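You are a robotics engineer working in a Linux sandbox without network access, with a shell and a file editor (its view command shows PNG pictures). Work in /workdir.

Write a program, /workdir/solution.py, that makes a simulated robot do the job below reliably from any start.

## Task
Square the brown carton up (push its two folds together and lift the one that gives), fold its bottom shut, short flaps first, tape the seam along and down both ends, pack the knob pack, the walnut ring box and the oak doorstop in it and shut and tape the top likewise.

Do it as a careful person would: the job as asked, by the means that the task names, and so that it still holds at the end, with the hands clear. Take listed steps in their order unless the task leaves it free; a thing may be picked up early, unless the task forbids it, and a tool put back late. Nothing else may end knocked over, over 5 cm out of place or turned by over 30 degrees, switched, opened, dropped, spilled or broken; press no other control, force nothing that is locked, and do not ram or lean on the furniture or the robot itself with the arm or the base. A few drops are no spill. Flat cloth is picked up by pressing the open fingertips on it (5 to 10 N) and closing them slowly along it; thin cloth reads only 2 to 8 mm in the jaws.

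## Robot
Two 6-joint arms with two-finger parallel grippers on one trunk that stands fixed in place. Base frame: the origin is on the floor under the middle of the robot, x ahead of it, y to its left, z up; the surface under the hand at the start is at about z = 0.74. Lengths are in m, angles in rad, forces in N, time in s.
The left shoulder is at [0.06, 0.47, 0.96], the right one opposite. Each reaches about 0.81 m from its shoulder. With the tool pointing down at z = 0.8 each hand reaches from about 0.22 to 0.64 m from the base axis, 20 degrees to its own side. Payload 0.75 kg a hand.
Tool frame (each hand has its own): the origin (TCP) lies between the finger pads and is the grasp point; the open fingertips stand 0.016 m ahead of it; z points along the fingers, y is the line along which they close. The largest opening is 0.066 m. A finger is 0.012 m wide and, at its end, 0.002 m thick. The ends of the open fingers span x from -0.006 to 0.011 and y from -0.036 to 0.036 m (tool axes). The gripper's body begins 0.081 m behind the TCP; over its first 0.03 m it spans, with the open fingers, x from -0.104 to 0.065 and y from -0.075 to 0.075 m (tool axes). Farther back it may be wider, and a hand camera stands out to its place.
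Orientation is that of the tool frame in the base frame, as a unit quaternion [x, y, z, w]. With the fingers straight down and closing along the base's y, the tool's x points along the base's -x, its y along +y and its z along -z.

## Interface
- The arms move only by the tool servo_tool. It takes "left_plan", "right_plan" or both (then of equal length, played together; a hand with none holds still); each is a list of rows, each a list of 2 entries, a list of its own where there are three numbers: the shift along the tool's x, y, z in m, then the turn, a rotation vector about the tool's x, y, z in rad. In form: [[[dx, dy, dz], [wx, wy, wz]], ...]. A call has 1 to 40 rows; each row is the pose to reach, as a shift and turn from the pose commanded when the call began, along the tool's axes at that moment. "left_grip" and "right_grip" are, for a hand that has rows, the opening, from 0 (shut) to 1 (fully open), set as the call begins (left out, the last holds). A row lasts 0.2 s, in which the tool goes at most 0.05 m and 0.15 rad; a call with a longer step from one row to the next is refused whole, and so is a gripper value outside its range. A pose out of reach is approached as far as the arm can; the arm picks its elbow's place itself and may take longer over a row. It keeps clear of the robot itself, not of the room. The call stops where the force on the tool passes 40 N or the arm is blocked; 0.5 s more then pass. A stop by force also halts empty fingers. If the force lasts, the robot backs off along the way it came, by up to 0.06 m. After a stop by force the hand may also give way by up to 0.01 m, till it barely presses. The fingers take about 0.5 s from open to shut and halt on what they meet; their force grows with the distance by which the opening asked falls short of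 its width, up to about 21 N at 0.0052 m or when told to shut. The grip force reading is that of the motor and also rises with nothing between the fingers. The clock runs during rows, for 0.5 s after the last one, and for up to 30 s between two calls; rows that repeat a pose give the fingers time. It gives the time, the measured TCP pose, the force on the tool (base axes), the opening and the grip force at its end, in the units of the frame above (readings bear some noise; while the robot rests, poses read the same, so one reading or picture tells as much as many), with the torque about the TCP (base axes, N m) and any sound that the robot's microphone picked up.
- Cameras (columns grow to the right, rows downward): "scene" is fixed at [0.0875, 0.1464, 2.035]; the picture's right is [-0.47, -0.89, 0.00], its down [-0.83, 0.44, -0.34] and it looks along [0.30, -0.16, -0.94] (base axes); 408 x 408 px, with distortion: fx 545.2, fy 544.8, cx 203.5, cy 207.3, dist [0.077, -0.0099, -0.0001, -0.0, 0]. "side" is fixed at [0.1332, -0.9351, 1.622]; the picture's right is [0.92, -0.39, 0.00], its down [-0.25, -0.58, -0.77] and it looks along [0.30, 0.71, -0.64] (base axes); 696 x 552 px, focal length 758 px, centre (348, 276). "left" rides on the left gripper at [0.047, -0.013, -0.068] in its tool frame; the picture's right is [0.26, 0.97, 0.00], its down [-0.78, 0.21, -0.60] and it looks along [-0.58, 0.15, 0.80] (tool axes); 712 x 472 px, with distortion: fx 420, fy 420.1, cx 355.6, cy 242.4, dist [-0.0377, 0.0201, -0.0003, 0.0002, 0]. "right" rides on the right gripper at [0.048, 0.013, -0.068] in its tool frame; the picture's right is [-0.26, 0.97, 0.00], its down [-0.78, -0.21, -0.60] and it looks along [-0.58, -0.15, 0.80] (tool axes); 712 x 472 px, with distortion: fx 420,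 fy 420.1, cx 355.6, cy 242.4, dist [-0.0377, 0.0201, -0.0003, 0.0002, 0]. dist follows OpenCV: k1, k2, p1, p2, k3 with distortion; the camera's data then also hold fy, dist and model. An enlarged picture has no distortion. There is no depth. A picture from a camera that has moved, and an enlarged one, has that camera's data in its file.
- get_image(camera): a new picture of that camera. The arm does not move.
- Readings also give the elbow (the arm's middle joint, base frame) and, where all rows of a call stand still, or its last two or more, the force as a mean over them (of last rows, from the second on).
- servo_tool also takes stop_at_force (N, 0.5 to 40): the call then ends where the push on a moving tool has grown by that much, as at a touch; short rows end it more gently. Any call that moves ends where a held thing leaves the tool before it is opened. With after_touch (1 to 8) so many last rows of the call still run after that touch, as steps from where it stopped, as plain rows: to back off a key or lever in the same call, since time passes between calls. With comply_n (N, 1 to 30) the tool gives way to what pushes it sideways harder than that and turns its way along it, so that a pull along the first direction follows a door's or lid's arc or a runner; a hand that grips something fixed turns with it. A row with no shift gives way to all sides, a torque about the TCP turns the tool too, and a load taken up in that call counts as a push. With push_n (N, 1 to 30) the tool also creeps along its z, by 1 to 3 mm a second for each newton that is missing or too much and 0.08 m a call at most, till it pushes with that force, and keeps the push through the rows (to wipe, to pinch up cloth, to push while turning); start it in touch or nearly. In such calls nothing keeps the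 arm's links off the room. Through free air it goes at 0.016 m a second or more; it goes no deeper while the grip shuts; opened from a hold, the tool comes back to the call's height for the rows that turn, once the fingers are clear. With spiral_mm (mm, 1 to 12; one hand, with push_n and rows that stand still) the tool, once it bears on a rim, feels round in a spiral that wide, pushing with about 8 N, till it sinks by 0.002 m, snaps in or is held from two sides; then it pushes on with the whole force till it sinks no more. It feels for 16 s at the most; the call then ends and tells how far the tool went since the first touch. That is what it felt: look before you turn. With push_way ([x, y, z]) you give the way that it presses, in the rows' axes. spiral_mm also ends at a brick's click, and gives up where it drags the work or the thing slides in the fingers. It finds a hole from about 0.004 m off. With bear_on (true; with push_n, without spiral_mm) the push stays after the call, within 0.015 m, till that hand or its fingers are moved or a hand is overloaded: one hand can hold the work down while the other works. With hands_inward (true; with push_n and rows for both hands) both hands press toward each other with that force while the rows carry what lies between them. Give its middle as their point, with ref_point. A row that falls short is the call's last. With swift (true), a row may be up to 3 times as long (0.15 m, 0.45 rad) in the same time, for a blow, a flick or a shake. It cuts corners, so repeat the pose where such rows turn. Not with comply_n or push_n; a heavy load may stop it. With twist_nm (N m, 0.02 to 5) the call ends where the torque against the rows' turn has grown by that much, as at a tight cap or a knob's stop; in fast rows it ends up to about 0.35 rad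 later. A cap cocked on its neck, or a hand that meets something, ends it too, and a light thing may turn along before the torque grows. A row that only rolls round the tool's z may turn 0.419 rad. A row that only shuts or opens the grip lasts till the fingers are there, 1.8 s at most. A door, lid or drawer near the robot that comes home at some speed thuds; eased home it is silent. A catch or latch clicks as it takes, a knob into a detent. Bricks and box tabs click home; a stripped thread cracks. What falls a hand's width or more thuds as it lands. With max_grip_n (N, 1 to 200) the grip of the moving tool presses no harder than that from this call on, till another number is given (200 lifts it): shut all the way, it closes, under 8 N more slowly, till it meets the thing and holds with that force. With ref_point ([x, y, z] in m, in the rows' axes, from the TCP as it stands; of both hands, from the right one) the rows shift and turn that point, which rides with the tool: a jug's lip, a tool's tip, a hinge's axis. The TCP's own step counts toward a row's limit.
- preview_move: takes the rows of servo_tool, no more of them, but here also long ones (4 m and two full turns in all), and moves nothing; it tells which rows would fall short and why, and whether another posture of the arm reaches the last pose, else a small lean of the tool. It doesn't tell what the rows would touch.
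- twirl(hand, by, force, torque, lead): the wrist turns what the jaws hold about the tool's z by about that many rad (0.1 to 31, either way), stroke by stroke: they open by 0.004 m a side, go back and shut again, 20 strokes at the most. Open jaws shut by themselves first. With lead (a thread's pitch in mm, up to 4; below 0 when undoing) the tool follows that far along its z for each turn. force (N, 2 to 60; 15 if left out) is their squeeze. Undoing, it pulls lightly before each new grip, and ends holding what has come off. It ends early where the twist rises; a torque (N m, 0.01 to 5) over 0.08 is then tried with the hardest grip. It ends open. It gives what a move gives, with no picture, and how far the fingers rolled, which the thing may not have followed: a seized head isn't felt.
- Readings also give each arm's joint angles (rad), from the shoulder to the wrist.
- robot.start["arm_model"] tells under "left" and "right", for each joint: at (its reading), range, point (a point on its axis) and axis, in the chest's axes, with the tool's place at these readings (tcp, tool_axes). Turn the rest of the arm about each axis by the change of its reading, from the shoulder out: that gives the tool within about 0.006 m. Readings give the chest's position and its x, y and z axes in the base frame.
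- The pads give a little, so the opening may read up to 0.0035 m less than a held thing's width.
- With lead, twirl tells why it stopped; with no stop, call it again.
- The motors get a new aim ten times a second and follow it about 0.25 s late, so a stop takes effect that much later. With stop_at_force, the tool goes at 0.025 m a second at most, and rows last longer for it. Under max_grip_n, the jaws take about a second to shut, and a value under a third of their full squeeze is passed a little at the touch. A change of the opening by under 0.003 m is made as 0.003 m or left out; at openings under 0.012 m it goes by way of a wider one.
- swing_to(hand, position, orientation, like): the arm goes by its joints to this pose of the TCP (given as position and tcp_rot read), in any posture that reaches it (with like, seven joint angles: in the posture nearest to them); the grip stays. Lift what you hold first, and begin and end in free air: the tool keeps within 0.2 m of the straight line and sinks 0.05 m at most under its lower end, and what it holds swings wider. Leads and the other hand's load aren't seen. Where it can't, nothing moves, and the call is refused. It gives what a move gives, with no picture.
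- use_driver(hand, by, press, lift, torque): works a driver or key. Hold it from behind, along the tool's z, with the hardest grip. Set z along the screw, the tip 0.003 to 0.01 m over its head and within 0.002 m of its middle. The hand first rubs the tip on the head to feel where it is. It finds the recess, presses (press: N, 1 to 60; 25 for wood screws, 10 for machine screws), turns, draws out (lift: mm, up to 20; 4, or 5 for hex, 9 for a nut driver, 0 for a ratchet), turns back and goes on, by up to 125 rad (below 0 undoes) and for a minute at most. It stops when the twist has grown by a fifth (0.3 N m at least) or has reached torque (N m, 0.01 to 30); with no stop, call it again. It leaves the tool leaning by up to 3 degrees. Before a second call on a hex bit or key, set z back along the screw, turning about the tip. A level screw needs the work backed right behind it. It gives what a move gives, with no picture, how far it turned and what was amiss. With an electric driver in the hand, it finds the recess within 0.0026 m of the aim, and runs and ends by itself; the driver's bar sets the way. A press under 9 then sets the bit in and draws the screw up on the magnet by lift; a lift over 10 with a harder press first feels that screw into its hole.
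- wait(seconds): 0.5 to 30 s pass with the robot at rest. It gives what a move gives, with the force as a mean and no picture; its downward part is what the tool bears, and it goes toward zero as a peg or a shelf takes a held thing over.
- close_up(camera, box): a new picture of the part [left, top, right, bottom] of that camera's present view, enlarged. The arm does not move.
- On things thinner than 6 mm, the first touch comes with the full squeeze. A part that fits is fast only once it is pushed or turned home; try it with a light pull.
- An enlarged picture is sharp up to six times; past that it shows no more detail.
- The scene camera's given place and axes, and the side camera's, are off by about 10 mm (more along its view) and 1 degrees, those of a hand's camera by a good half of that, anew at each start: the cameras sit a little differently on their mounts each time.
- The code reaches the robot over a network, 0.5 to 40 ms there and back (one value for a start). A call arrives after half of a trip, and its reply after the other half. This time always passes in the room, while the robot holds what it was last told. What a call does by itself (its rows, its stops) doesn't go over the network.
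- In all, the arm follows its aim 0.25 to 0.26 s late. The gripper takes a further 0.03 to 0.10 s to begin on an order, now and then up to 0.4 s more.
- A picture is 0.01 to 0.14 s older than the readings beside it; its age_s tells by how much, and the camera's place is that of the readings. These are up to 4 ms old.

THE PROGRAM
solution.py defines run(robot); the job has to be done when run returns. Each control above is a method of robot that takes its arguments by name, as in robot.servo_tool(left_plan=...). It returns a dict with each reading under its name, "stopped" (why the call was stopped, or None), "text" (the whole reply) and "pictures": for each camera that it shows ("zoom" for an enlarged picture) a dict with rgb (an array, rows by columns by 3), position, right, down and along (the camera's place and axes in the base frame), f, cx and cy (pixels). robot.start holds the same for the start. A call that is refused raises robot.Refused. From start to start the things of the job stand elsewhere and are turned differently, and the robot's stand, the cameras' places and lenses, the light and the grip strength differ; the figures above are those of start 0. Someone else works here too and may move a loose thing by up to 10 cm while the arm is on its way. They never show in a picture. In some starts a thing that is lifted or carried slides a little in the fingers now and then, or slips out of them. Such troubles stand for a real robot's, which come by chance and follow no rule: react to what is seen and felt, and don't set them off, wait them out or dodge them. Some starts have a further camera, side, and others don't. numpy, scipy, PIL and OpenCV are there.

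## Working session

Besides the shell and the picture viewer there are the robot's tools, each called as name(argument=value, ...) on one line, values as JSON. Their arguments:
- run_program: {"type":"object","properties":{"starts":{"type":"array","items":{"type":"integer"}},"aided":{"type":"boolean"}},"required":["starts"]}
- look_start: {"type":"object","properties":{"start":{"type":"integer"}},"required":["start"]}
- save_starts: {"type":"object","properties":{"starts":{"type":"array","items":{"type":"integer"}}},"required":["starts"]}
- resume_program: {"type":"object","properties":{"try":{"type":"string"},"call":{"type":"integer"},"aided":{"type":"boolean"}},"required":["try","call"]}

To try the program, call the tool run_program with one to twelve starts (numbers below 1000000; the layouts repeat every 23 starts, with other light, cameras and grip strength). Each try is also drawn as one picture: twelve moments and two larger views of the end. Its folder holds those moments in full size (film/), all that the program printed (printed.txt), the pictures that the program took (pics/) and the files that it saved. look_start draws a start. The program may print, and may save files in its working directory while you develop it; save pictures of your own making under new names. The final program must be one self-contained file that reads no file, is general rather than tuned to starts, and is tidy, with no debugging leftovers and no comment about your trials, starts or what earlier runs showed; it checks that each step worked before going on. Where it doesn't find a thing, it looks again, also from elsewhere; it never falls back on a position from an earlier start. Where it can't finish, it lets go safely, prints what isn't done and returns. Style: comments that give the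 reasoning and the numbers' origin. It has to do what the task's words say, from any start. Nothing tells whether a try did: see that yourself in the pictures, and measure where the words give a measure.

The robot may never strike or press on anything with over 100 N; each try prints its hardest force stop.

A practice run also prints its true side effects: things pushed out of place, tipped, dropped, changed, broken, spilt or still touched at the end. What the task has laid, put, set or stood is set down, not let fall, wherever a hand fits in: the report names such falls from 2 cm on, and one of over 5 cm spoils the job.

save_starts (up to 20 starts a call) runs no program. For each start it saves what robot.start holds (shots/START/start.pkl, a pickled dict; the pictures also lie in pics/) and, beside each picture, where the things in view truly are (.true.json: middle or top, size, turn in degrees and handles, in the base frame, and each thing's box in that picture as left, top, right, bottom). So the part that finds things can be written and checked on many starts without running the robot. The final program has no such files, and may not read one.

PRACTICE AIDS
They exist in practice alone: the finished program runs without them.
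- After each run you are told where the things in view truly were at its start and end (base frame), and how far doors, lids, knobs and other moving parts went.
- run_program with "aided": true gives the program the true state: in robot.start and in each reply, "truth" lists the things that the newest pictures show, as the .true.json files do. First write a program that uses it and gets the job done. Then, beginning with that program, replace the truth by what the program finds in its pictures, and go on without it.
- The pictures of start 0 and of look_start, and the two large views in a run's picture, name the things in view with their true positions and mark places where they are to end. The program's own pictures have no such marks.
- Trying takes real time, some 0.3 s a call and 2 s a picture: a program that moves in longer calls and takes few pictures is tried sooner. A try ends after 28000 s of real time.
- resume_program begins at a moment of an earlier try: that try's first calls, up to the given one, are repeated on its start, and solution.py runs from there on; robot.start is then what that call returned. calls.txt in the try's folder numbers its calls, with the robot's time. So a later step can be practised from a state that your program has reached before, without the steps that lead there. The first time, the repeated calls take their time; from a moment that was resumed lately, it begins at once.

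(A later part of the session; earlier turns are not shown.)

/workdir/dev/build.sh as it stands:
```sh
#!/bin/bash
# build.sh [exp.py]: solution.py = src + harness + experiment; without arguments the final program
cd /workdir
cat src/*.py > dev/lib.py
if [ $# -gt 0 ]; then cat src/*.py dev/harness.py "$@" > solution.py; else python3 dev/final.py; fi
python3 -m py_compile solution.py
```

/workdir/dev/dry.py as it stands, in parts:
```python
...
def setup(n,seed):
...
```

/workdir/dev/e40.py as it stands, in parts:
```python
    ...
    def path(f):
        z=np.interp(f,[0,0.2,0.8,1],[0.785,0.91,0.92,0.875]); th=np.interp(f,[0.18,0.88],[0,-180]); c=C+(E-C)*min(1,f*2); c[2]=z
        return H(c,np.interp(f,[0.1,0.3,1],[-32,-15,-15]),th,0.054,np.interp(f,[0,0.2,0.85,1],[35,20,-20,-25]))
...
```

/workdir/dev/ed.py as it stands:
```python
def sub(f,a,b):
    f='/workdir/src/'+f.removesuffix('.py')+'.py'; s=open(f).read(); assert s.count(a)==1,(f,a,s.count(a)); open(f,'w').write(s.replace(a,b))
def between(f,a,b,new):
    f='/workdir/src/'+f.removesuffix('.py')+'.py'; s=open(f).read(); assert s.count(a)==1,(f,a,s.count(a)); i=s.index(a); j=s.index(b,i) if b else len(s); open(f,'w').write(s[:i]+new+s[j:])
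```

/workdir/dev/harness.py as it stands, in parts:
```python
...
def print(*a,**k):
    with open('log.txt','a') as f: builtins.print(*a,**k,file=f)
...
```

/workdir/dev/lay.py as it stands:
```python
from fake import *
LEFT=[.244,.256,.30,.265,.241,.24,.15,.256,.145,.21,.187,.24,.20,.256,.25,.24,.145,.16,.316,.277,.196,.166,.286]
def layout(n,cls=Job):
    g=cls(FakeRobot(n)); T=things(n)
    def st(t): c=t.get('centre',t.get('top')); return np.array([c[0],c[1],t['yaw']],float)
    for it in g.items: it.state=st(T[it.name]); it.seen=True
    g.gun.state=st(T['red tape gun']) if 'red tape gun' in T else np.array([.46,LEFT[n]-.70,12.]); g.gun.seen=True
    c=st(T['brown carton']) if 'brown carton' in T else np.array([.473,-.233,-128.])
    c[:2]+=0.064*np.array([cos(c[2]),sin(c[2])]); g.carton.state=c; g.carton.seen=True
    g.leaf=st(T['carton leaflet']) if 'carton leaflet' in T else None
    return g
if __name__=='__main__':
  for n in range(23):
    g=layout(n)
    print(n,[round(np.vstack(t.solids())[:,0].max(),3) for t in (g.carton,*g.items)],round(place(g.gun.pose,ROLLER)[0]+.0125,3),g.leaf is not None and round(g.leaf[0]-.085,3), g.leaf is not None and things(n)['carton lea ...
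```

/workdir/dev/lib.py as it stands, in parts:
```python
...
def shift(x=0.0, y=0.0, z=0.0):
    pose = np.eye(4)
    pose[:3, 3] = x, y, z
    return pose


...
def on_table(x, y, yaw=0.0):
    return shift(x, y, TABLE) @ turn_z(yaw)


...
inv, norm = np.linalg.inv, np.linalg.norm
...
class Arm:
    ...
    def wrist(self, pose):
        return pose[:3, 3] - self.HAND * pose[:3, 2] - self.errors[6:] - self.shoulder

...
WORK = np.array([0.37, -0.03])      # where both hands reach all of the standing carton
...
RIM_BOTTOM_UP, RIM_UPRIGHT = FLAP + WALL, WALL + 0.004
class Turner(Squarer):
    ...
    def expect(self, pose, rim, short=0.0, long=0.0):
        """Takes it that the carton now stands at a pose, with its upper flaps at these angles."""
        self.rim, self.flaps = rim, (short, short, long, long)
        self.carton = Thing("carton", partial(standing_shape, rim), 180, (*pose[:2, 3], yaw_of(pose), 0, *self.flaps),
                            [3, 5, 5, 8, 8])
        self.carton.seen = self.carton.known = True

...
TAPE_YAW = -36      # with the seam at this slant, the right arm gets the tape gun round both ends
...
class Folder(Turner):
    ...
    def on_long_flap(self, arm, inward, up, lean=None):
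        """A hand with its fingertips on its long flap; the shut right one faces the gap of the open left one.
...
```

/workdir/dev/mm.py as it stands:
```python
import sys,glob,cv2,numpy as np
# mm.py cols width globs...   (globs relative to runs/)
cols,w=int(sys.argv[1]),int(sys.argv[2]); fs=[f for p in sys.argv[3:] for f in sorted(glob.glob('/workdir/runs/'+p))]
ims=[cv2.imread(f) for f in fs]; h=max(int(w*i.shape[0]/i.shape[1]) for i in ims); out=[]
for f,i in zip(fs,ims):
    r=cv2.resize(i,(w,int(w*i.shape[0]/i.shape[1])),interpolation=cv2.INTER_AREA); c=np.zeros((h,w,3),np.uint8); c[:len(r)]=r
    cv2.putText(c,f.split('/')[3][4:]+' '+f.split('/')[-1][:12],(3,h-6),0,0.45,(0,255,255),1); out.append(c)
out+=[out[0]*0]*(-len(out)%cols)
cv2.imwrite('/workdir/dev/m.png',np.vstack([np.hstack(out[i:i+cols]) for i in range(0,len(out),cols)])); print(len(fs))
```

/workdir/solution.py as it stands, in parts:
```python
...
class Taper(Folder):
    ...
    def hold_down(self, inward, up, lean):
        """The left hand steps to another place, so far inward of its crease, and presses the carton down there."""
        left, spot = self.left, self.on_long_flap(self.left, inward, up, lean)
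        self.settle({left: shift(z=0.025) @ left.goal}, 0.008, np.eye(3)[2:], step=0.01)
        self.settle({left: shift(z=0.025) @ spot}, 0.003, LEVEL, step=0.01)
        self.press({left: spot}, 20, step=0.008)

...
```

```bash
cd /workdir/dev; cat > hd.py <<'E'
from dry import *
g=setup(14,0); print(WORK)
for rim in (RIM_BOTTOM_UP,RIM_UPRIGHT):
  for dy in (0,-.01,-.02,-.03):
    g.left.errors[:]=0; g.expect(on_table(WORK[0]-.008,WORK[1]-.008+dy,TAPE_YAW),rim,short=90)
    print(rim,dy,[round(norm(g.left.wrist(shift(z=.025)@g.on_long_flap(g.left,.045,.002,l))),3) for l in (5,8,11,14)])
E
OMP_NUM_THREADS=1 python3 hd.py; grep -n "def expect" -A8 ../src/*.py; grep -n "def rim" -B1 -A3 ../src/*.py
```

```text
[ 0.37 -0.03]
0.162 0 [np.float64(0.595), np.float64(0.591), np.float64(0.587), np.float64(0.583)]
0.162 -0.01 [np.float64(0.602), np.float64(0.598), np.float64(0.594), np.float64(0.59)]
0.162 -0.02 [np.float64(0.61), np.float64(0.606), np.float64(0.602), np.float64(0.598)]
0.162 -0.03 [np.float64(0.618), np.float64(0.614), np.float64(0.61), np.float64(0.606)]
0.1 0 [np.float64(0.578), np.float64(0.575), np.float64(0.571), np.float64(0.567)]
0.1 -0.01 [np.float64(0.586), np.float64(0.583), np.float64(0.579), np.float64(0.575)]
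0.1 -0.02 [np.float64(0.595), np.float64(0.591), np.float64(0.587), np.float64(0.583)]
0.1 -0.03 [np.float64(0.603), np.float64(0.599), np.float64(0.595), np.float64(0.591)]
../src/h_flip.py:12:    def expect(self, pose, rim, short=0.0, long=0.0):
../src/h_flip.py-13-        """Takes it that the carton now stands at a pose, with its upper flaps at these angles."""
../src/h_flip.py-14-        self.rim, self.flaps = rim, (short, short, long, long)
../src/h_flip.py-15-        self.carton = Thing("carton", partial(standing_shape, rim), 180, (*pose[:2, 3], yaw_of(pose), 0, *self.flaps),
../src/h_flip.py-16-                            [3, 5, 5, 8, 8])
../src/h_flip.py-17-        self.carton.seen = self.carton.known = True
../src/h_flip.py-18-
../src/h_flip.py-19-    def find_standing(self):
../src/h_flip.py-20-        self.park()
```

```bash
cd /workdir/dev; python3 - <<'E'
import sys; sys.path.insert(0,'/workdir/dev')
from ed import *
sub('j_tape','''        left, spot = self.left, self.on_long_flap(self.left, inward, up, lean)
''','''        left, spot = self.left, self.on_long_flap(self.left, inward, up, lean)
        if norm(left.wrist(shift(z=0.025) @ spot)) > left.UPPER + left.FORE:    # leaning farther, the hand still gets there
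            spot = self.on_long_flap(left, inward, up, lean + 9)
''')
E
./build.sh; OMP_NUM_THREADS=1 python3 gt.py [0] 99 20 1; python3 -m pyflakes ../solution.py 2>/dev/null | head
```

```text
1 0 ow||||o|kk|w|| 
   briB way 0.57 minx 0.39 low 0.22 reach 0.576 rows 54 
   putB way 0.57 minx 0.39 low 0.22 reach 0.576 rows 54 
   briT way 0.54 minx 0.39 low 0.16 reach 0.576 rows 56 
   putT way 0.53 minx 0.39 low 0.16 reach 0.576 rows 54
20 0 wkk||||k|oo|w|| 
   briB way 0.62 minx 0.39 low 0.22 reach 0.582 rows 55 
   putB way 0.61 minx 0.39 low 0.22 reach 0.580 rows 53 
   briT way 0.60 minx 0.39 low 0.16 reach 0.582 rows 55 
   putT way 0.60 minx 0.39 low 0.16 reach 0.582 rows 55
```

run_program(starts=[172,173,174,175,176,177,178,179,180,181,182,183])

```text
start 172: the program ran to its end; ended at 1431 s after 795 calls; force stops 0; side effects: none; picture: runs/116_start172/film.png
truly, at the start (base frame, m): brown carton middle [0.413, -0.073, 0.742], turned -68.0 degrees; knob pack middle [0.596, 0.124, 0.756], turned -99.0 degrees; brown carton inside top [0.374, -0.089, 0.808], turned -68.0 degrees; walnut ring box middle [0.349, 0.153, 0.759], turned 140.0 degrees; oak doorstop middle [0.467, 0.135, 0.757], turned -4.0 degrees; brown carton left bottom flap middle [0.33, -0.074, 0.748], turned to 0.0 degrees (shut 90.0, open 0.0); brown carton front bottom flap middle [0.337, -0.104, 0.742], turned to 0.0 degrees (shut 90.0, open 0.0); brown carton left wall middle [0.402, -0.045, 0.748], turned to 2.0 degrees (shut 90.0, open 0.0); brown carton back bottom flap middle [0.386, -0.224, 0.75], turned to 0.0 degrees (shut 90.0, open 0.0); brown carton back wall middle [0.461, -0.194, 0.75], turned to 178.0 degrees (shut 90.0, open 0.0);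 brown carton left top flap middle [0.473, -0.017, 0.748], turned to 0.0 degrees (shut 90.0, open 0.0); brown carton front top flap middle [0.488, -0.043, 0.742], turned to 0.0 degrees (shut 90.0, open 0.0); brown carton back top flap middle [0.537, -0.164, 0.75], turned to 0.0 degrees (shut 90.0, open 0.0); red tape gun middle [0.466, -0.434, 0.769], turned 25.0 degrees
truly, at the end (base frame, m): brown carton middle [0.32, -0.089, 0.79], turned 145.0 degrees; knob pack middle [0.402, -0.078, 0.763], turned -127.0 degrees; brown carton inside top [0.359, -0.034, 0.748], turned 145.0 degrees; walnut ring box middle [0.372, -0.005, 0.763], turned 144.0 degrees; oak doorstop middle [0.303, -0.004, 0.764], turned -121.0 degrees; red tape gun middle [0.464, -0.434, 0.769], turned 24.0 degrees
truly, parts that move: brown carton left bottom flap turns from 90 (shut) to 0 (open) degrees: 0 at the start, -11.9 to 147.9 on the way, 89.7 at the end; brown carton front bottom flap turns from 90 (shut) to 0 (open) degrees: 0 at the start, 0 to 90.4 on the way, 90 at the end; brown carton left wall turns from 90 (shut) to 0 (open) degrees: 2 at the start, 2 to 135 on the way, 87.4 at the end; brown carton back bottom flap turns from 90 (shut) to 0 (open) degrees: 0 at the start, 0 to 90.4 on the way, 90 at the end; brown carton back wall turns from 90 (shut) to 0 (open) degrees: 178 at the start, 45 to 178 on the way, 92.6 at the end; brown carton left top flap turns from 90 (shut) to 0 (open) degrees: 0 at the start, 0 to 145.3 on the way, 90 at the end; brown carton front top flap turns from 90 (shut) to 0 (open) degrees: 0 at the start, -2.3 to 90.4 on the way, 90.3 at the end; brown carton back top flap turns from 90 (shut) to 0 (open) degrees: 0 at the start, -1.1 to 90.4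 on the way, 90.4 at the end
The carton is packed, shut and taped.

start 173: the program ran to its end; ended at 1507 s after 821 calls; force stops 0; side effects: none; picture: runs/116_start173/film.png
truly, at the start (base frame, m): brown carton middle [0.415, -0.146, 0.742], turned -78.0 degrees; knob pack middle [0.491, 0.047, 0.756], turned 176.0 degrees; brown carton inside top [0.373, -0.155, 0.808], turned -78.0 degrees; walnut ring box middle [0.545, 0.129, 0.759], turned -49.0 degrees; oak doorstop middle [0.336, 0.127, 0.757], turned 179.0 degrees; brown carton back bottom flap middle [0.362, -0.29, 0.75], turned to 0.0 degrees (shut 90.0, open 0.0); brown carton front bottom flap middle [0.335, -0.163, 0.742], turned to 0.0 degrees (shut 90.0, open 0.0); brown carton left bottom flap middle [0.333, -0.133, 0.748], turned to 0.0 degrees (shut 90.0, open 0.0); brown carton back wall middle [0.442, -0.273, 0.75], turned to 178.0 degrees (shut 90.0, open 0.0); brown carton right bottom flap middle [0.372, -0.319, 0.744], turned to -0.0 degrees (shut 90.0, open 0.0); brown carton left wall middle [0.408, -0.117, 0.748], turned to 2.0 degrees (shut 90.0, open 0.0); brown carton right wall middle [0.448, -0.303, 0.744], turned to 2.0 degrees (shut 90.0, open 0.0); brown carton back top flap middle [0.521, -0.256, 0.75], turned to 0.0 degrees (shut 90.0, open 0.0); brown carton left top flap middle [0.484, -0.1, 0.748], turned to 0.0 degrees (shut 90.0, open 0.0); brown carton front top flap middle [0.494, -0.129, 0.742], turned to 0.0 degrees (shut 90.0, open 0.0); brown carton right top flap middle [0.524, -0.286, 0.744], turned to -0.0 degrees (shut 90.0, open 0.0)
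truly, at the end (base frame, m): brown carton middle [0.327, -0.091, 0.79], turned 146.0 degrees; knob pack middle [0.408, -0.079, 0.763], turned 55.0 degrees; brown carton inside top [0.364, -0.036, 0.748], turned 146.0 degrees; walnut ring box middle [0.341, -0.064, 0.764], turned -125.0 degrees; oak doorstop middle [0.317, 0.001, 0.764], turned 53.0 degrees; red tape gun middle [0.419, -0.498, 0.769], turned 10.0 degrees
truly, parts that move: brown carton back bottom flap turns from 90 (shut) to 0 (open) degrees: 0 at the start, 0 to 90.5 on the way, 90 at the end; brown carton front bottom flap turns from 90 (shut) to 0 (open) degrees: 0 at the start, 0 to 90.6 on the way, 90 at the end; brown carton left bottom flap turns from 90 (shut) to 0 (open) degrees: 0 at the start, -10.8 to 147.4 on the way, 89.7 at the end; brown carton back wall turns from 90 (shut) to 0 (open) degrees: 178 at the start, 45 to 178 on the way, 92.3 at the end; brown carton right bottom flap turns from 90 (shut) to 0 (open) degrees: -0 at the start, -12.5 to 147.7 on the way, 89.7 at the end; brown carton left wall turns from 90 (shut) to 0 (open) degrees: 2 at the start, 2 to 135 on the way, 87.7 at the end; brown carton right wall turns from 90 (shut) to 0 (open) degrees: 2 at the start, 2 to 135 on the way, 87.7 at the end; brown carton back top flap turns from 90 (shut) to 0 (open) degrees: 0 at the start, -2.2 to 90.4 on the way, 90.4 at the end
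The carton is packed, shut and taped.

start 174: the program ran to its end; ended at 1745 s after 978 calls; force stops 0; side effects: none; picture: runs/116_start174/film.png
truly, at the start (base frame, m): brown carton middle [0.39, -0.09, 0.742], turned -90.0 degrees; knob pack middle [0.55, 0.005, 0.756], turned 97.0 degrees; brown carton inside top [0.348, -0.09, 0.808], turned -90.0 degrees; walnut ring box middle [0.393, 0.183, 0.759], turned 20.0 degrees; oak doorstop middle [0.466, 0.117, 0.757], turned 88.0 degrees; brown carton left bottom flap middle [0.313, -0.06, 0.748], turned to 0.0 degrees (shut 90.0, open 0.0); brown carton front bottom flap middle [0.309, -0.09, 0.742], turned to 0.0 degrees (shut 90.0, open 0.0); brown carton back bottom flap middle [0.309, -0.22, 0.75], turned to 0.0 degrees (shut 90.0, open 0.0); brown carton left wall middle [0.39, -0.06, 0.748], turned to 2.0 degrees (shut 90.0, open 0.0); brown carton back wall middle [0.39, -0.22, 0.75], turned to 178.0 degrees (shut 90.0, open 0.0); brown carton right bottom flap middle [0.312, -0.25, 0.744], turned to -0.0 degrees (shut 90.0, open 0.0); brown carton right wall middle [0.39, -0.25, 0.744], turned to 2.0 degrees (shut 90.0, open 0.0); brown carton left top flap middle [0.467, -0.06, 0.748], turned to 0.0 degrees (shut 90.0, open 0.0); brown carton front top flap middle [0.471, -0.09, 0.742], turned to 0.0 degrees (shut 90.0, open 0.0); brown carton back top flap middle [0.471, -0.22, 0.75], turned to 0.0 degrees (shut 90.0, open 0.0); brown carton right top flap middle [0.467, -0.25, 0.744], turned to -0.0 degrees (shut 90.0, open 0.0)
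truly, at the end (base frame, m): brown carton middle [0.333, -0.084, 0.79], turned 146.0 degrees; knob pack middle [0.426, -0.056, 0.763], turned -120.0 degrees; brown carton inside top [0.37, -0.028, 0.748], turned 146.0 degrees; walnut ring box middle [0.349, -0.05, 0.764], turned -123.0 degrees; oak doorstop middle [0.312, 0.004, 0.764], turned -123.0 degrees; red tape gun middle [0.436, -0.46, 0.769], turned 10.0 degrees
truly, parts that move: brown carton left bottom flap turns from 90 (shut) to 0 (open) degrees: 0 at the start, -10.4 to 147.2 on the way, 89.7 at the end; brown carton front bottom flap turns from 90 (shut) to 0 (open) degrees: 0 at the start, 0 to 90.5 on the way, 90 at the end; brown carton back bottom flap turns from 90 (shut) to 0 (open) degrees: 0 at the start, -0.4 to 90.4 on the way, 90 at the end; brown carton left wall turns from 90 (shut) to 0 (open) degrees: 2 at the start, 2 to 135 on the way, 87.1 at the end; brown carton back wall turns from 90 (shut) to 0 (open) degrees: 178 at the start, 45 to 178 on the way, 92.9 at the end; brown carton right bottom flap turns from 90 (shut) to 0 (open) degrees: -0 at the start, -11.2 to 146.1 on the way, 89.7 at the end; brown carton right wall turns from 90 (shut) to 0 (open) degrees: 2 at the start, 2 to 135 on the way, 87.1 at the end; brown carton left top flap turns from 90 (shut) to 0 (open) degrees: 0 at the start, 0 to 145.2 on the way, 90 at the end
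Trouble: the tape does not run all along the seam and down both ends
The carton is packed, shut and taped.

start 175: the program ran to its end; ended at 1491 s after 825 calls; force stops 0; side effects: none; picture: runs/116_start175/film.png
truly, at the start (base frame, m): brown carton middle [0.424, -0.128, 0.742], turned -81.0 degrees; knob pack middle [0.612, 0.048, 0.756], turned -90.0 degrees; brown carton inside top [0.382, -0.135, 0.808], turned -81.0 degrees; walnut ring box middle [0.373, 0.04, 0.759], turned -61.0 degrees; oak doorstop middle [0.467, 0.191, 0.757], turned 178.0 degrees; brown carton left bottom flap middle [0.343, -0.11, 0.748], turned to 0.0 degrees (shut 90.0, open 0.0); brown carton front bottom flap middle [0.343, -0.141, 0.742], turned to 0.0 degrees (shut 90.0, open 0.0); brown carton left wall middle [0.419, -0.099, 0.748], turned to 2.0 degrees (shut 90.0, open 0.0); brown carton back bottom flap middle [0.363, -0.269, 0.75], turned to 0.0 degrees (shut 90.0, open 0.0); brown carton back wall middle [0.444, -0.257, 0.75], turned to 178.0 degrees (shut 90.0, open 0.0); brown carton right bottom flap middle [0.372, -0.298, 0.744], turned to -0.0 degrees (shut 90.0, open 0.0); brown carton left top flap middle [0.496, -0.087, 0.748], turned to 0.0 degrees (shut 90.0, open 0.0); brown carton right wall middle [0.448, -0.287, 0.744], turned to 2.0 degrees (shut 90.0, open 0.0); brown carton front top flap middle [0.504, -0.116, 0.742], turned to 0.0 degrees (shut 90.0, open 0.0); brown carton back top flap middle [0.524, -0.244, 0.75], turned to 0.0 degrees (shut 90.0, open 0.0); brown carton right top flap middle [0.525, -0.274, 0.744], turned to -0.0 degrees (shut 90.0, open 0.0)
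truly, at the end (base frame, m): brown carton middle [0.321, -0.094, 0.79], turned 146.0 degrees; knob pack middle [0.405, -0.09, 0.763], turned -123.0 degrees; brown carton inside top [0.358, -0.039, 0.748], turned 146.0 degrees; walnut ring box middle [0.375, -0.013, 0.764], turned -125.0 degrees; oak doorstop middle [0.306, 0.002, 0.764], turned -123.0 degrees; red tape gun middle [0.494, -0.44, 0.769], turned 15.0 degrees
truly, parts that move: brown carton left bottom flap turns from 90 (shut) to 0 (open) degrees: 0 at the start, -12.2 to 147.7 on the way, 89.7 at the end; brown carton front bottom flap turns from 90 (shut) to 0 (open) degrees: 0 at the start, 0 to 90.4 on the way, 90 at the end; brown carton left wall turns from 90 (shut) to 0 (open) degrees: 2 at the start, 2 to 135 on the way, 88.4 at the end; brown carton back bottom flap turns from 90 (shut) to 0 (open) degrees: 0 at the start, -0.7 to 90.4 on the way, 90 at the end; brown carton back wall turns from 90 (shut) to 0 (open) degrees: 178 at the start, 45 to 178 on the way, 91.6 at the end; brown carton right bottom flap turns from 90 (shut) to 0 (open) degrees: -0 at the start, -10.7 to 147.2 on the way, 89.7 at the end; brown carton left top flap turns from 90 (shut) to 0 (open) degrees: 0 at the start, -0.3 to 145.3 on the way, 90 at the end; brown carton right wall turns from 90 (shut) to 0 (open) degrees: 2 at the start, 2 to 135 on the way, 88.4 at the end
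The carton is packed, shut and taped.

start 176: the program ran to its end; ended at 1571 s after 866 calls; force stops 0; side effects: none; picture: runs/116_start176/film.png
truly, at the start (base frame, m): brown carton middle [0.475, -0.118, 0.742], turned -103.0 degrees; knob pack middle [0.572, 0.123, 0.756], turned 60.0 degrees; brown carton inside top [0.434, -0.109, 0.808], turned -103.0 degrees; walnut ring box middle [0.322, 0.053, 0.759], turned 0.0 degrees; oak doorstop middle [0.476, 0.124, 0.757], turned -94.0 degrees; brown carton front bottom flap middle [0.396, -0.101, 0.742], turned to 0.0 degrees (shut 90.0, open 0.0); brown carton back bottom flap middle [0.368, -0.227, 0.75], turned to 0.0 degrees (shut 90.0, open 0.0); brown carton left bottom flap middle [0.406, -0.072, 0.748], turned to 0.0 degrees (shut 90.0, open 0.0); brown carton right bottom flap middle [0.365, -0.258, 0.744], turned to -0.0 degrees (shut 90.0, open 0.0); brown carton back wall middle [0.447, -0.245, 0.75], turned to 178.0 degrees (shut 90.0, open 0.0); brown carton left wall middle [0.482, -0.089, 0.748], turned to 2.0 degrees (shut 90.0, open 0.0); brown carton right wall middle [0.44, -0.275, 0.744], turned to 2.0 degrees (shut 90.0, open 0.0); brown carton left top flap middle [0.557, -0.106, 0.748], turned to 0.0 degrees (shut 90.0, open 0.0); brown carton front top flap middle [0.555, -0.136, 0.742], turned to 0.0 degrees (shut 90.0, open 0.0); brown carton back top flap middle [0.526, -0.263, 0.75], turned to 0.0 degrees (shut 90.0, open 0.0); red tape gun middle [0.466, -0.438, 0.769], turned 18.0 degrees
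truly, at the end (base frame, m): brown carton middle [0.324, -0.093, 0.79], turned 145.0 degrees; knob pack middle [0.411, -0.083, 0.763], turned -126.0 degrees; brown carton inside top [0.362, -0.038, 0.748], turned 145.0 degrees; walnut ring box middle [0.339, -0.062, 0.764], turned 55.0 degrees; oak doorstop middle [0.312, 0.001, 0.764], turned 53.0 degrees; red tape gun middle [0.463, -0.442, 0.769], turned 17.0 degrees
truly, parts that move: brown carton front bottom flap turns from 90 (shut) to 0 (open) degrees: 0 at the start, 0 to 90.4 on the way, 90 at the end; brown carton back bottom flap turns from 90 (shut) to 0 (open) degrees: 0 at the start, 0 to 90.4 on the way, 90 at the end; brown carton left bottom flap turns from 90 (shut) to 0 (open) degrees: 0 at the start, -12.9 to 148 on the way, 89.7 at the end; brown carton right bottom flap turns from 90 (shut) to 0 (open) degrees: -0 at the start, -10.1 to 147.1 on the way, 89.7 at the end; brown carton back wall turns from 90 (shut) to 0 (open) degrees: 178 at the start, 45 to 178 on the way, 92.5 at the end; brown carton left wall turns from 90 (shut) to 0 (open) degrees: 2 at the start, 2 to 135 on the way, 87.5 at the end; brown carton right wall turns from 90 (shut) to 0 (open) degrees: 2 at the start, 2 to 135 on the way, 87.5 at the end; brown carton left top flap turns from 90 (shut) to 0 (open) degrees: 0 at the start, 0 to 145.4 on the way, 90.1 at the end
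The carton is packed, shut and taped.

start 177: the program ran to its end; ended at 1502 s after 868 calls; force stops 0; side effects: none; picture: runs/116_start177/film.png
truly, at the start (base frame, m): brown carton middle [0.39, -0.19, 0.742], turned -90.0 degrees; knob pack middle [0.43, -0.012, 0.756], turned -11.0 degrees; brown carton inside top [0.348, -0.19, 0.808], turned -90.0 degrees; walnut ring box middle [0.325, -0.052, 0.759], turned 31.0 degrees; oak doorstop middle [0.307, 0.065, 0.757], turned 31.0 degrees; brown carton back wall middle [0.39, -0.32, 0.75], turned to 178.0 degrees (shut 90.0, open 0.0); brown carton back bottom flap middle [0.309, -0.32, 0.75], turned to 0.0 degrees (shut 90.0, open 0.0); brown carton back top flap middle [0.471, -0.32, 0.75], turned to 0.0 degrees (shut 90.0, open 0.0); brown carton left bottom flap middle [0.312, -0.16, 0.748], turned to 0.0 degrees (shut 90.0, open 0.0); brown carton left wall middle [0.39, -0.16, 0.748], turned to 2.0 degrees (shut 90.0, open 0.0); brown carton front bottom flap middle [0.309, -0.19, 0.742], turned to 0.0 degrees (shut 90.0, open 0.0); brown carton left top flap middle [0.467, -0.16, 0.748], turned to 0.0 degrees (shut 90.0, open 0.0); brown carton front top flap middle [0.471, -0.19, 0.742], turned to 0.0 degrees (shut 90.0, open 0.0); red tape gun middle [0.434, -0.561, 0.769], turned 10.0 degrees; carton leaflet middle [0.719, -0.255, 0.873], turned -90.0 degrees; drawer leaflet middle [0.711, 0.2, 0.873], turned 90.0 degrees
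truly, at the end (base frame, m): brown carton middle [0.322, -0.087, 0.79], turned 146.0 degrees; knob pack middle [0.419, -0.056, 0.763], turned 57.0 degrees; brown carton inside top [0.359, -0.031, 0.748], turned 146.0 degrees; walnut ring box middle [0.372, 0.001, 0.763], turned 58.0 degrees; oak doorstop middle [0.31, 0.01, 0.764], turned 56.0 degrees; red tape gun middle [0.431, -0.564, 0.769], turned 9.0 degrees
truly, parts that move: brown carton back wall turns from 90 (shut) to 0 (open) degrees: 178 at the start, 45 to 178 on the way, 93 at the end; brown carton back bottom flap turns from 90 (shut) to 0 (open) degrees: 0 at the start, 0 to 90.4 on the way, 90 at the end; brown carton back top flap turns from 90 (shut) to 0 (open) degrees: 0 at the start, -1.1 to 90.4 on the way, 90.4 at the end; brown carton left bottom flap turns from 90 (shut) to 0 (open) degrees: 0 at the start, -12.4 to 146.9 on the way, 89.7 at the end; brown carton left wall turns from 90 (shut) to 0 (open) degrees: 2 at the start, 2 to 135.1 on the way, 87 at the end; brown carton front bottom flap turns from 90 (shut) to 0 (open) degrees: 0 at the start, 0 to 90.4 on the way, 90 at the end; brown carton left top flap turns from 90 (shut) to 0 (open) degrees: 0 at the start, 0 to 145.4 on the way, 90.1 at the end; brown carton front top flap turns from 90 (shut) to 0 (open) degrees: 0 at the start, -1 to 90.4 on the way, 90.2 at the end
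The carton is packed, shut and taped.

start 178: the program ran to its end; ended at 1505 s after 843 calls; force stops 0; side effects: none; picture: runs/116_start178/film.png
truly, at the start (base frame, m): brown carton middle [0.412, -0.168, 0.742], turned -92.0 degrees; knob pack middle [0.593, -0.142, 0.756], turned 108.0 degrees; brown carton inside top [0.37, -0.167, 0.808], turned -92.0 degrees; walnut ring box middle [0.308, 0.076, 0.759], turned 121.0 degrees; oak doorstop middle [0.498, 0.006, 0.757], turned -101.0 degrees; brown carton back top flap middle [0.487, -0.302, 0.75], turned to 0.0 degrees (shut 90.0, open 0.0); brown carton back wall middle [0.406, -0.298, 0.75], turned to 178.0 degrees (shut 90.0, open 0.0); brown carton right top flap middle [0.482, -0.332, 0.744], turned to -0.0 degrees (shut 90.0, open 0.0); brown carton right wall middle [0.405, -0.329, 0.744], turned to 2.0 degrees (shut 90.0, open 0.0); brown carton back bottom flap middle [0.325, -0.295, 0.75], turned to 0.0 degrees (shut 90.0, open 0.0); brown carton right bottom flap middle [0.328, -0.325, 0.744], turned to -0.0 degrees (shut 90.0, open 0.0); red tape gun middle [0.468, -0.485, 0.769], turned 0.0 degrees; brown carton front top flap middle [0.493, -0.172, 0.742], turned to 0.0 degrees (shut 90.0, open 0.0); brown carton left top flap middle [0.49, -0.142, 0.748], turned to 0.0 degrees (shut 90.0, open 0.0); brown carton left wall middle [0.413, -0.138, 0.748], turned to 2.0 degrees (shut 90.0, open 0.0); brown carton front bottom flap middle [0.33, -0.165, 0.742], turned to 0.0 degrees (shut 90.0, open 0.0)
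truly, at the end (base frame, m): brown carton middle [0.329, -0.095, 0.79], turned 146.0 degrees; knob pack middle [0.409, -0.08, 0.763], turned -123.0 degrees; brown carton inside top [0.366, -0.039, 0.748], turned 146.0 degrees; walnut ring box middle [0.378, -0.009, 0.764], turned -33.0 degrees; oak doorstop middle [0.311, -0.003, 0.764], turned 56.0 degrees; red tape gun middle [0.463, -0.481, 0.769], turned 3.0 degrees
truly, parts that move: brown carton back top flap turns from 90 (shut) to 0 (open) degrees: 0 at the start, -3.4 to 90.4 on the way, 90.4 at the end; brown carton back wall turns from 90 (shut) to 0 (open) degrees: 178 at the start, 45 to 178 on the way, 92.5 at the end; brown carton right top flap turns from 90 (shut) to 0 (open) degrees: -0 at the start, -0 to 142.2 on the way, 90 at the end; brown carton right wall turns from 90 (shut) to 0 (open) degrees: 2 at the start, 2 to 135 on the way, 87.5 at the end; brown carton back bottom flap turns from 90 (shut) to 0 (open) degrees: 0 at the start, 0 to 90.4 on the way, 90 at the end; brown carton right bottom flap turns from 90 (shut) to 0 (open) degrees: -0 at the start, -10.1 to 146.7 on the way, 89.7 at the end; brown carton front top flap turns from 90 (shut) to 0 (open) degrees: 0 at the start, -2.3 to 90.4 on the way, 90.2 at the end; brown carton left top flap turns from 90 (shut) to 0 (open) degrees: 0 at the start, 0 to 145.5 on the way, 90.1 at the end
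The carton is packed, shut and taped.

start 179: the program ran to its end; ended at 1820 s after 1028 calls; force stops 0; side effects: none; picture: runs/116_start179/film.png
truly, at the start (base frame, m): knob pack middle [0.433, 0.049, 0.756], turned 142.0 degrees; brown carton inside top [0.326, -0.136, 0.808], turned -21.0 degrees; walnut ring box middle [0.32, 0.132, 0.759], turned 68.0 degrees; oak doorstop middle [0.469, 0.224, 0.757], turned -31.0 degrees; brown carton back bottom flap middle [0.433, -0.22, 0.75], turned to 0.0 degrees (shut 90.0, open 0.0); brown carton back wall middle [0.462, -0.145, 0.75], turned to 178.0 degrees (shut 90.0, open 0.0); brown carton front bottom flap middle [0.312, -0.173, 0.742], turned to 0.0 degrees (shut 90.0, open 0.0); brown carton left bottom flap middle [0.285, -0.158, 0.748], turned to 0.0 degrees (shut 90.0, open 0.0); brown carton left wall middle [0.313, -0.086, 0.748], turned to 2.0 degrees (shut 90.0, open 0.0); brown carton right bottom flap middle [0.462, -0.228, 0.744], turned to -0.0 degrees (shut 90.0, open 0.0); brown carton right wall middle [0.491, -0.156, 0.744], turned to 2.0 degrees (shut 90.0, open 0.0); brown carton back top flap middle [0.492, -0.069, 0.75], turned to 0.0 degrees (shut 90.0, open 0.0); brown carton front top flap middle [0.371, -0.021, 0.742], turned to 0.0 degrees (shut 90.0, open 0.0); brown carton left top flap middle [0.342, -0.014, 0.748], turned to 0.0 degrees (shut 90.0, open 0.0); brown carton right top flap middle [0.519, -0.083, 0.744], turned to -0.0 degrees (shut 90.0, open 0.0); red tape gun middle [0.423, -0.367, 0.769], turned 3.0 degrees
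truly, at the end (base frame, m): brown carton middle [0.322, -0.091, 0.79], turned 145.0 degrees; knob pack middle [0.407, -0.082, 0.763], turned 53.0 degrees; brown carton inside top [0.36, -0.036, 0.748], turned 145.0 degrees; walnut ring box middle [0.374, -0.008, 0.763], turned 147.0 degrees; oak doorstop middle [0.306, -0.008, 0.764], turned -121.0 degrees; red tape gun middle [0.427, -0.365, 0.769], turned 3.0 degrees
truly, parts that move: brown carton back bottom flap turns from 90 (shut) to 0 (open) degrees: 0 at the start, -1.9 to 90.7 on the way, 90 at the end; brown carton back wall turns from 90 (shut) to 0 (open) degrees: 178 at the start, 45 to 178 on the way, 90.5 at the end; brown carton front bottom flap turns from 90 (shut) to 0 (open) degrees: 0 at the start, -0.9 to 90.7 on the way, 90 at the end; brown carton left bottom flap turns from 90 (shut) to 0 (open) degrees: 0 at the start, -10.1 to 147.6 on the way, 89.7 at the end; brown carton left wall turns from 90 (shut) to 0 (open) degrees: 2 at the start, 2 to 135 on the way, 89.5 at the end; brown carton right bottom flap turns from 90 (shut) to 0 (open) degrees: -0 at the start, -13.5 to 147.5 on the way, 89.7 at the end; brown carton right wall turns from 90 (shut) to 0 (open) degrees: 2 at the start, 2 to 135 on the way, 89.5 at the end; brown carton back top flap turns from 90 (shut) to 0 (open) degrees: 0 at the start, -2.5 to 90.5 on the way, 90.4 at the end
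Trouble: stopped in row 6 (right hand): the held thing left the tool; the commanded pose is now the measured one
Trouble: stopped in row 2 (right hand): the arm was blocked (hand on something outside); the commanded pose is now the measured one
The carton is packed, shut and taped.

start 180: the program ran to its end; ended at 1538 s after 859 calls; force stops 0; side effects: none; picture: runs/116_start180/film.png
truly, at the start (base frame, m): brown carton middle [0.467, -0.131, 0.742], turned -104.0 degrees; knob pack middle [0.501, 0.054, 0.756], turned -122.0 degrees; brown carton inside top [0.427, -0.12, 0.808], turned -104.0 degrees; walnut ring box middle [0.586, 0.173, 0.759], turned 112.0 degrees; oak doorstop middle [0.45, 0.17, 0.757], turned -4.0 degrees; brown carton front bottom flap middle [0.389, -0.11, 0.742], turned to 0.0 degrees (shut 90.0, open 0.0); brown carton left bottom flap middle [0.4, -0.082, 0.748], turned to 0.0 degrees (shut 90.0, open 0.0); brown carton back bottom flap middle [0.356, -0.236, 0.75], turned to 0.0 degrees (shut 90.0, open 0.0); brown carton right bottom flap middle [0.352, -0.266, 0.744], turned to -0.0 degrees (shut 90.0, open 0.0); brown carton left wall middle [0.475, -0.101, 0.748], turned to 2.0 degrees (shut 90.0, open 0.0); brown carton back wall middle [0.435, -0.256, 0.75], turned to 178.0 degrees (shut 90.0, open 0.0); brown carton right wall middle [0.427, -0.286, 0.744], turned to 2.0 degrees (shut 90.0, open 0.0); brown carton left top flap middle [0.55, -0.121, 0.748], turned to 0.0 degrees (shut 90.0, open 0.0); brown carton front top flap middle [0.546, -0.151, 0.742], turned to 0.0 degrees (shut 90.0, open 0.0); brown carton back top flap middle [0.514, -0.277, 0.75], turned to 0.0 degrees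 (shut 90.0, open 0.0); brown carton right top flap middle [0.502, -0.305, 0.744], turned to -0.0 degrees (shut 90.0, open 0.0)
truly, at the end (base frame, m): brown carton middle [0.327, -0.091, 0.79], turned 144.0 degrees; knob pack middle [0.414, -0.076, 0.763], turned -128.0 degrees; brown carton inside top [0.366, -0.037, 0.748], turned 144.0 degrees; walnut ring box middle [0.344, -0.058, 0.764], turned -35.0 degrees; oak doorstop middle [0.313, 0.004, 0.764], turned 53.0 degrees; red tape gun middle [0.49, -0.462, 0.769], turned 10.0 degrees
truly, parts that move: brown carton front bottom flap turns from 90 (shut) to 0 (open) degrees: 0 at the start, -1.2 to 90.5 on the way, 90 at the end; brown carton left bottom flap turns from 90 (shut) to 0 (open) degrees: 0 at the start, -11.4 to 148.1 on the way, 89.7 at the end; brown carton back bottom flap turns from 90 (shut) to 0 (open) degrees: 0 at the start, -1.7 to 90.4 on the way, 90 at the end; brown carton right bottom flap turns from 90 (shut) to 0 (open) degrees: -0 at the start, -11.3 to 145.8 on the way, 89.7 at the end; brown carton left wall turns from 90 (shut) to 0 (open) degrees: 2 at the start, 2 to 135.1 on the way, 87.2 at the end; brown carton back wall turns from 90 (shut) to 0 (open) degrees: 178 at the start, 45 to 178 on the way, 92.8 at the end; brown carton right wall turns from 90 (shut) to 0 (open) degrees: 2 at the start, 2 to 135.1 on the way, 87.2 at the end; brown carton left top flap turns from 90 (shut) to 0 (open) degrees: 0 at the start, 0 to 145.4 on the way, 90 at the end
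The carton is packed, shut and taped.

start 181: the program ran to its end; ended at 1579 s after 869 calls; force stops 0; side effects: none; picture: runs/116_start181/film.png
truly, at the start (base frame, m): brown carton middle [0.44, -0.14, 0.742], turned -90.0 degrees; knob pack middle [0.612, -0.049, 0.756], turned 121.0 degrees; brown carton inside top [0.398, -0.14, 0.808], turned -90.0 degrees; walnut ring box middle [0.323, 0.123, 0.759], turned 63.0 degrees; oak doorstop middle [0.546, 0.146, 0.757], turned 141.0 degrees; brown carton back bottom flap middle [0.359, -0.27, 0.75], turned to 0.0 degrees (shut 90.0, open 0.0); brown carton front bottom flap middle [0.359, -0.14, 0.742], turned to 0.0 degrees (shut 90.0, open 0.0); brown carton back wall middle [0.44, -0.27, 0.75], turned to 178.0 degrees (shut 90.0, open 0.0); brown carton left bottom flap middle [0.363, -0.11, 0.748], turned to 0.0 degrees (shut 90.0, open 0.0); brown carton left wall middle [0.44, -0.11, 0.748], turned to 2.0 degrees (shut 90.0, open 0.0); brown carton back top flap middle [0.521, -0.27, 0.75], turned to 0.0 degrees (shut 90.0, open 0.0); brown carton front top flap middle [0.521, -0.14, 0.742], turned to 0.0 degrees (shut 90.0, open 0.0); brown carton left top flap middle [0.517, -0.11, 0.748], turned to 0.0 degrees (shut 90.0, open 0.0); red tape gun middle [0.484, -0.511, 0.769], turned 10.0 degrees; carton leaflet middle [0.769, -0.205, 0.873], turned -90.0 degrees
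truly, at the end (base frame, m): brown carton middle [0.329, -0.096, 0.79], turned 146.0 degrees; knob pack middle [0.423, -0.067, 0.763], turned -122.0 degrees; brown carton inside top [0.366, -0.041, 0.748], turned 146.0 degrees; walnut ring box middle [0.343, -0.064, 0.764], turned -124.0 degrees; oak doorstop middle [0.312, -0.005, 0.764], turned -124.0 degrees; red tape gun middle [0.481, -0.512, 0.769], turned 9.0 degrees
truly, parts that move: brown carton back bottom flap turns from 90 (shut) to 0 (open) degrees: 0 at the start, -1 to 90.4 on the way, 90 at the end; brown carton front bottom flap turns from 90 (shut) to 0 (open) degrees: 0 at the start, -0.5 to 90.4 on the way, 90 at the end; brown carton back wall turns from 90 (shut) to 0 (open) degrees: 178 at the start, 45 to 178 on the way, 93 at the end; brown carton left bottom flap turns from 90 (shut) to 0 (open) degrees: 0 at the start, -12.4 to 147.4 on the way, 89.7 at the end; brown carton left wall turns from 90 (shut) to 0 (open) degrees: 2 at the start, 2 to 135 on the way, 87 at the end; brown carton back top flap turns from 90 (shut) to 0 (open) degrees: 0 at the start, -0.9 to 90.4 on the way, 90.4 at the end; brown carton front top flap turns from 90 (shut) to 0 (open) degrees: 0 at the start, -2.1 to 90.4 on the way, 90.3 at the end; brown carton left top flap turns from 90 (shut) to 0 (open) degrees: 0 at the start, 0 to 145.4 on the way, 90.1 at the end
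The carton is packed, shut and taped.

start 182: the program ran to its end; ended at 1467 s after 821 calls; force stops 0; side effects: none; picture: runs/116_start182/film.png
truly, at the start (base frame, m): brown carton middle [0.357, -0.199, 0.742], turned -110.0 degrees; knob pack middle [0.377, -0.025, 0.756], turned 15.0 degrees; brown carton inside top [0.318, -0.185, 0.808], turned -110.0 degrees; walnut ring box middle [0.316, 0.088, 0.759], turned -55.0 degrees; oak doorstop middle [0.505, 0.026, 0.757], turned -110.0 degrees; brown carton back top flap middle [0.388, -0.35, 0.75], turned to 0.0 degrees (shut 90.0, open 0.0); red tape gun middle [0.424, -0.553, 0.769], turned 12.0 degrees; brown carton back wall middle [0.312, -0.321, 0.75], turned to 178.0 degrees (shut 90.0, open 0.0); brown carton front top flap middle [0.434, -0.228, 0.742], turned to 0.0 degrees (shut 90.0, open 0.0); brown carton left top flap middle [0.44, -0.198, 0.748], turned to 0.0 degrees (shut 90.0, open 0.0); carton leaflet middle [0.7, -0.265, 0.873], turned -90.0 degrees; brown carton back bottom flap middle [0.236, -0.293, 0.75], turned to 0.0 degrees (shut 90.0, open 0.0); brown carton left wall middle [0.368, -0.171, 0.748], turned to 2.0 degrees (shut 90.0, open 0.0); brown carton left bottom flap middle [0.295, -0.144, 0.748], turned to 0.0 degrees (shut 90.0, open 0.0); brown carton front bottom flap middle [0.281, -0.171, 0.742], turned to 0.0 degrees (shut 90.0, open 0.0)
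truly, at the end (base frame, m): brown carton middle [0.324, -0.089, 0.79], turned 145.0 degrees; knob pack middle [0.421, -0.06, 0.763], turned 57.0 degrees; brown carton inside top [0.362, -0.034, 0.748], turned 145.0 degrees; walnut ring box middle [0.342, -0.056, 0.763], turned -124.0 degrees; oak doorstop middle [0.314, 0.002, 0.764], turned 53.0 degrees; red tape gun middle [0.423, -0.554, 0.769], turned 11.0 degrees
truly, parts that move: brown carton back top flap turns from 90 (shut) to 0 (open) degrees: 0 at the start, -2.5 to 90.4 on the way, 90.4 at the end; brown carton back wall turns from 90 (shut) to 0 (open) degrees: 178 at the start, 45 to 178 on the way, 92.7 at the end; brown carton front top flap turns from 90 (shut) to 0 (open) degrees: 0 at the start, -1.7 to 90.4 on the way, 90.2 at the end; brown carton left top flap turns from 90 (shut) to 0 (open) degrees: 0 at the start, -0.2 to 145.4 on the way, 90.1 at the end; brown carton back bottom flap turns from 90 (shut) to 0 (open) degrees: 0 at the start, 0 to 90.4 on the way, 90 at the end; brown carton left wall turns from 90 (shut) to 0 (open) degrees: 2 at the start, 2 to 135 on the way, 87.3 at the end; brown carton left bottom flap turns from 90 (shut) to 0 (open) degrees: 0 at the start, -12.4 to 147.8 on the way, 89.7 at the end; brown carton front bottom flap turns from 90 (shut) to 0 (open) degrees: 0 at the start, 0 to 90.4 on the way, 90 at the end
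The carton is packed, shut and taped.

start 183: the program ran to its end; ended at 1411 s after 789 calls; force stops 0; side effects: none; picture: runs/116_start183/film.png
truly, at the start (base frame, m): brown carton middle [0.39, -0.124, 0.742], turned -98.0 degrees; knob pack middle [0.551, 0.024, 0.756], turned 0.0 degrees; brown carton inside top [0.349, -0.118, 0.808], turned -98.0 degrees; walnut ring box middle [0.576, 0.191, 0.759], turned -159.0 degrees; oak doorstop middle [0.368, 0.101, 0.757], turned -85.0 degrees; brown carton left bottom flap middle [0.318, -0.083, 0.748], turned to 0.0 degrees (shut 90.0, open 0.0); brown carton front bottom flap middle [0.31, -0.113, 0.742], turned to 0.0 degrees (shut 90.0, open 0.0); brown carton left wall middle [0.395, -0.094, 0.748], turned to 2.0 degrees (shut 90.0, open 0.0); brown carton back bottom flap middle [0.292, -0.241, 0.75], turned to 0.0 degrees (shut 90.0, open 0.0); brown carton back wall middle [0.373, -0.253, 0.75], turned to 178.0 degrees (shut 90.0, open 0.0); brown carton right bottom flap middle [0.292, -0.272, 0.744], turned to -0.0 degrees (shut 90.0, open 0.0); brown carton left top flap middle [0.471, -0.105, 0.748], turned to 0.0 degrees (shut 90.0, open 0.0); brown carton front top flap middle [0.471, -0.135, 0.742], turned to 0.0 degrees (shut 90.0, open 0.0); brown carton right wall middle [0.368, -0.283, 0.744], turned to 2.0 degrees (shut 90.0, open 0.0); brown carton back top flap middle [0.453, -0.264, 0.75], turned to 0.0 degrees (shut 90.0, open 0.0); brown carton right top flap middle [0.445, -0.293, 0.744], turned to -0.0 degrees (shut 90.0, open 0.0)
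truly, at the end (base frame, m): brown carton middle [0.33, -0.096, 0.79], turned 146.0 degrees; knob pack middle [0.424, -0.067, 0.763], turned 55.0 degrees; brown carton inside top [0.367, -0.04, 0.748], turned 146.0 degrees; walnut ring box middle [0.344, -0.066, 0.764], turned 55.0 degrees; oak doorstop middle [0.312, -0.009, 0.764], turned -123.0 degrees; red tape gun middle [0.46, -0.433, 0.769], turned 23.0 degrees
truly, parts that move: brown carton left bottom flap turns from 90 (shut) to 0 (open) degrees: 0 at the start, -11 to 147.4 on the way, 89.7 at the end; brown carton front bottom flap turns from 90 (shut) to 0 (open) degrees: 0 at the start, -1.7 to 90.4 on the way, 90 at the end; brown carton left wall turns from 90 (shut) to 0 (open) degrees: 2 at the start, 2 to 135 on the way, 87.1 at the end; brown carton back bottom flap turns from 90 (shut) to 0 (open) degrees: 0 at the start, -2.5 to 90.4 on the way, 90 at the end; brown carton back wall turns from 90 (shut) to 0 (open) degrees: 178 at the start, 45 to 178 on the way, 92.9 at the end; brown carton right bottom flap turns from 90 (shut) to 0 (open) degrees: -0 at the start, -11.3 to 147.5 on the way, 89.7 at the end; brown carton left top flap turns from 90 (shut) to 0 (open) degrees: 0 at the start, 0 to 145.3 on the way, 90.1 at the end; brown carton front top flap turns from 90 (shut) to 0 (open) degrees: 0 at the start, -0.6 to 90.4 on the way, 90.3 at the end
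The carton is packed, shut and taped.
```

```bash
cd /workdir; cp solution.py dev/solution_116.py; cp -r src dev/src_116; python3 dev/mm.py 4 320 '116_start*/film/11_*.png'; cp dev/m.png dev/m_top.png; python3 dev/ends.py 116; cat dev/ends.py
```

```text
12
import sys,glob,cv2,numpy as np,os,re
# ends.py run : the last two hand-camera pictures of each try
run=sys.argv[1]; out=[]
for d in sorted(glob.glob('/workdir/runs/%s_start*'%run)):
    fs=sorted([f for f in glob.glob(d+'/pics/*.png') if re.search('_(left|right)',f)],key=lambda f:int(os.path.basename(f).split('_')[0]))
    for f in fs[-2:]:
        i=cv2.resize(cv2.imread(f),(356,236),interpolation=cv2.INTER_AREA)
        cv2.putText(i,d.split('_')[-1]+' '+os.path.basename(f),(3,230),0,0.45,(0,255,255),1); out.append(i)
cols=4
out+=[out[0]*0]*(-len(out)%cols)
cv2.imwrite('/workdir/dev/m.png',np.vstack([np.hstack(out[i:i+cols]) for i in range(0,len(out),cols)]))
```

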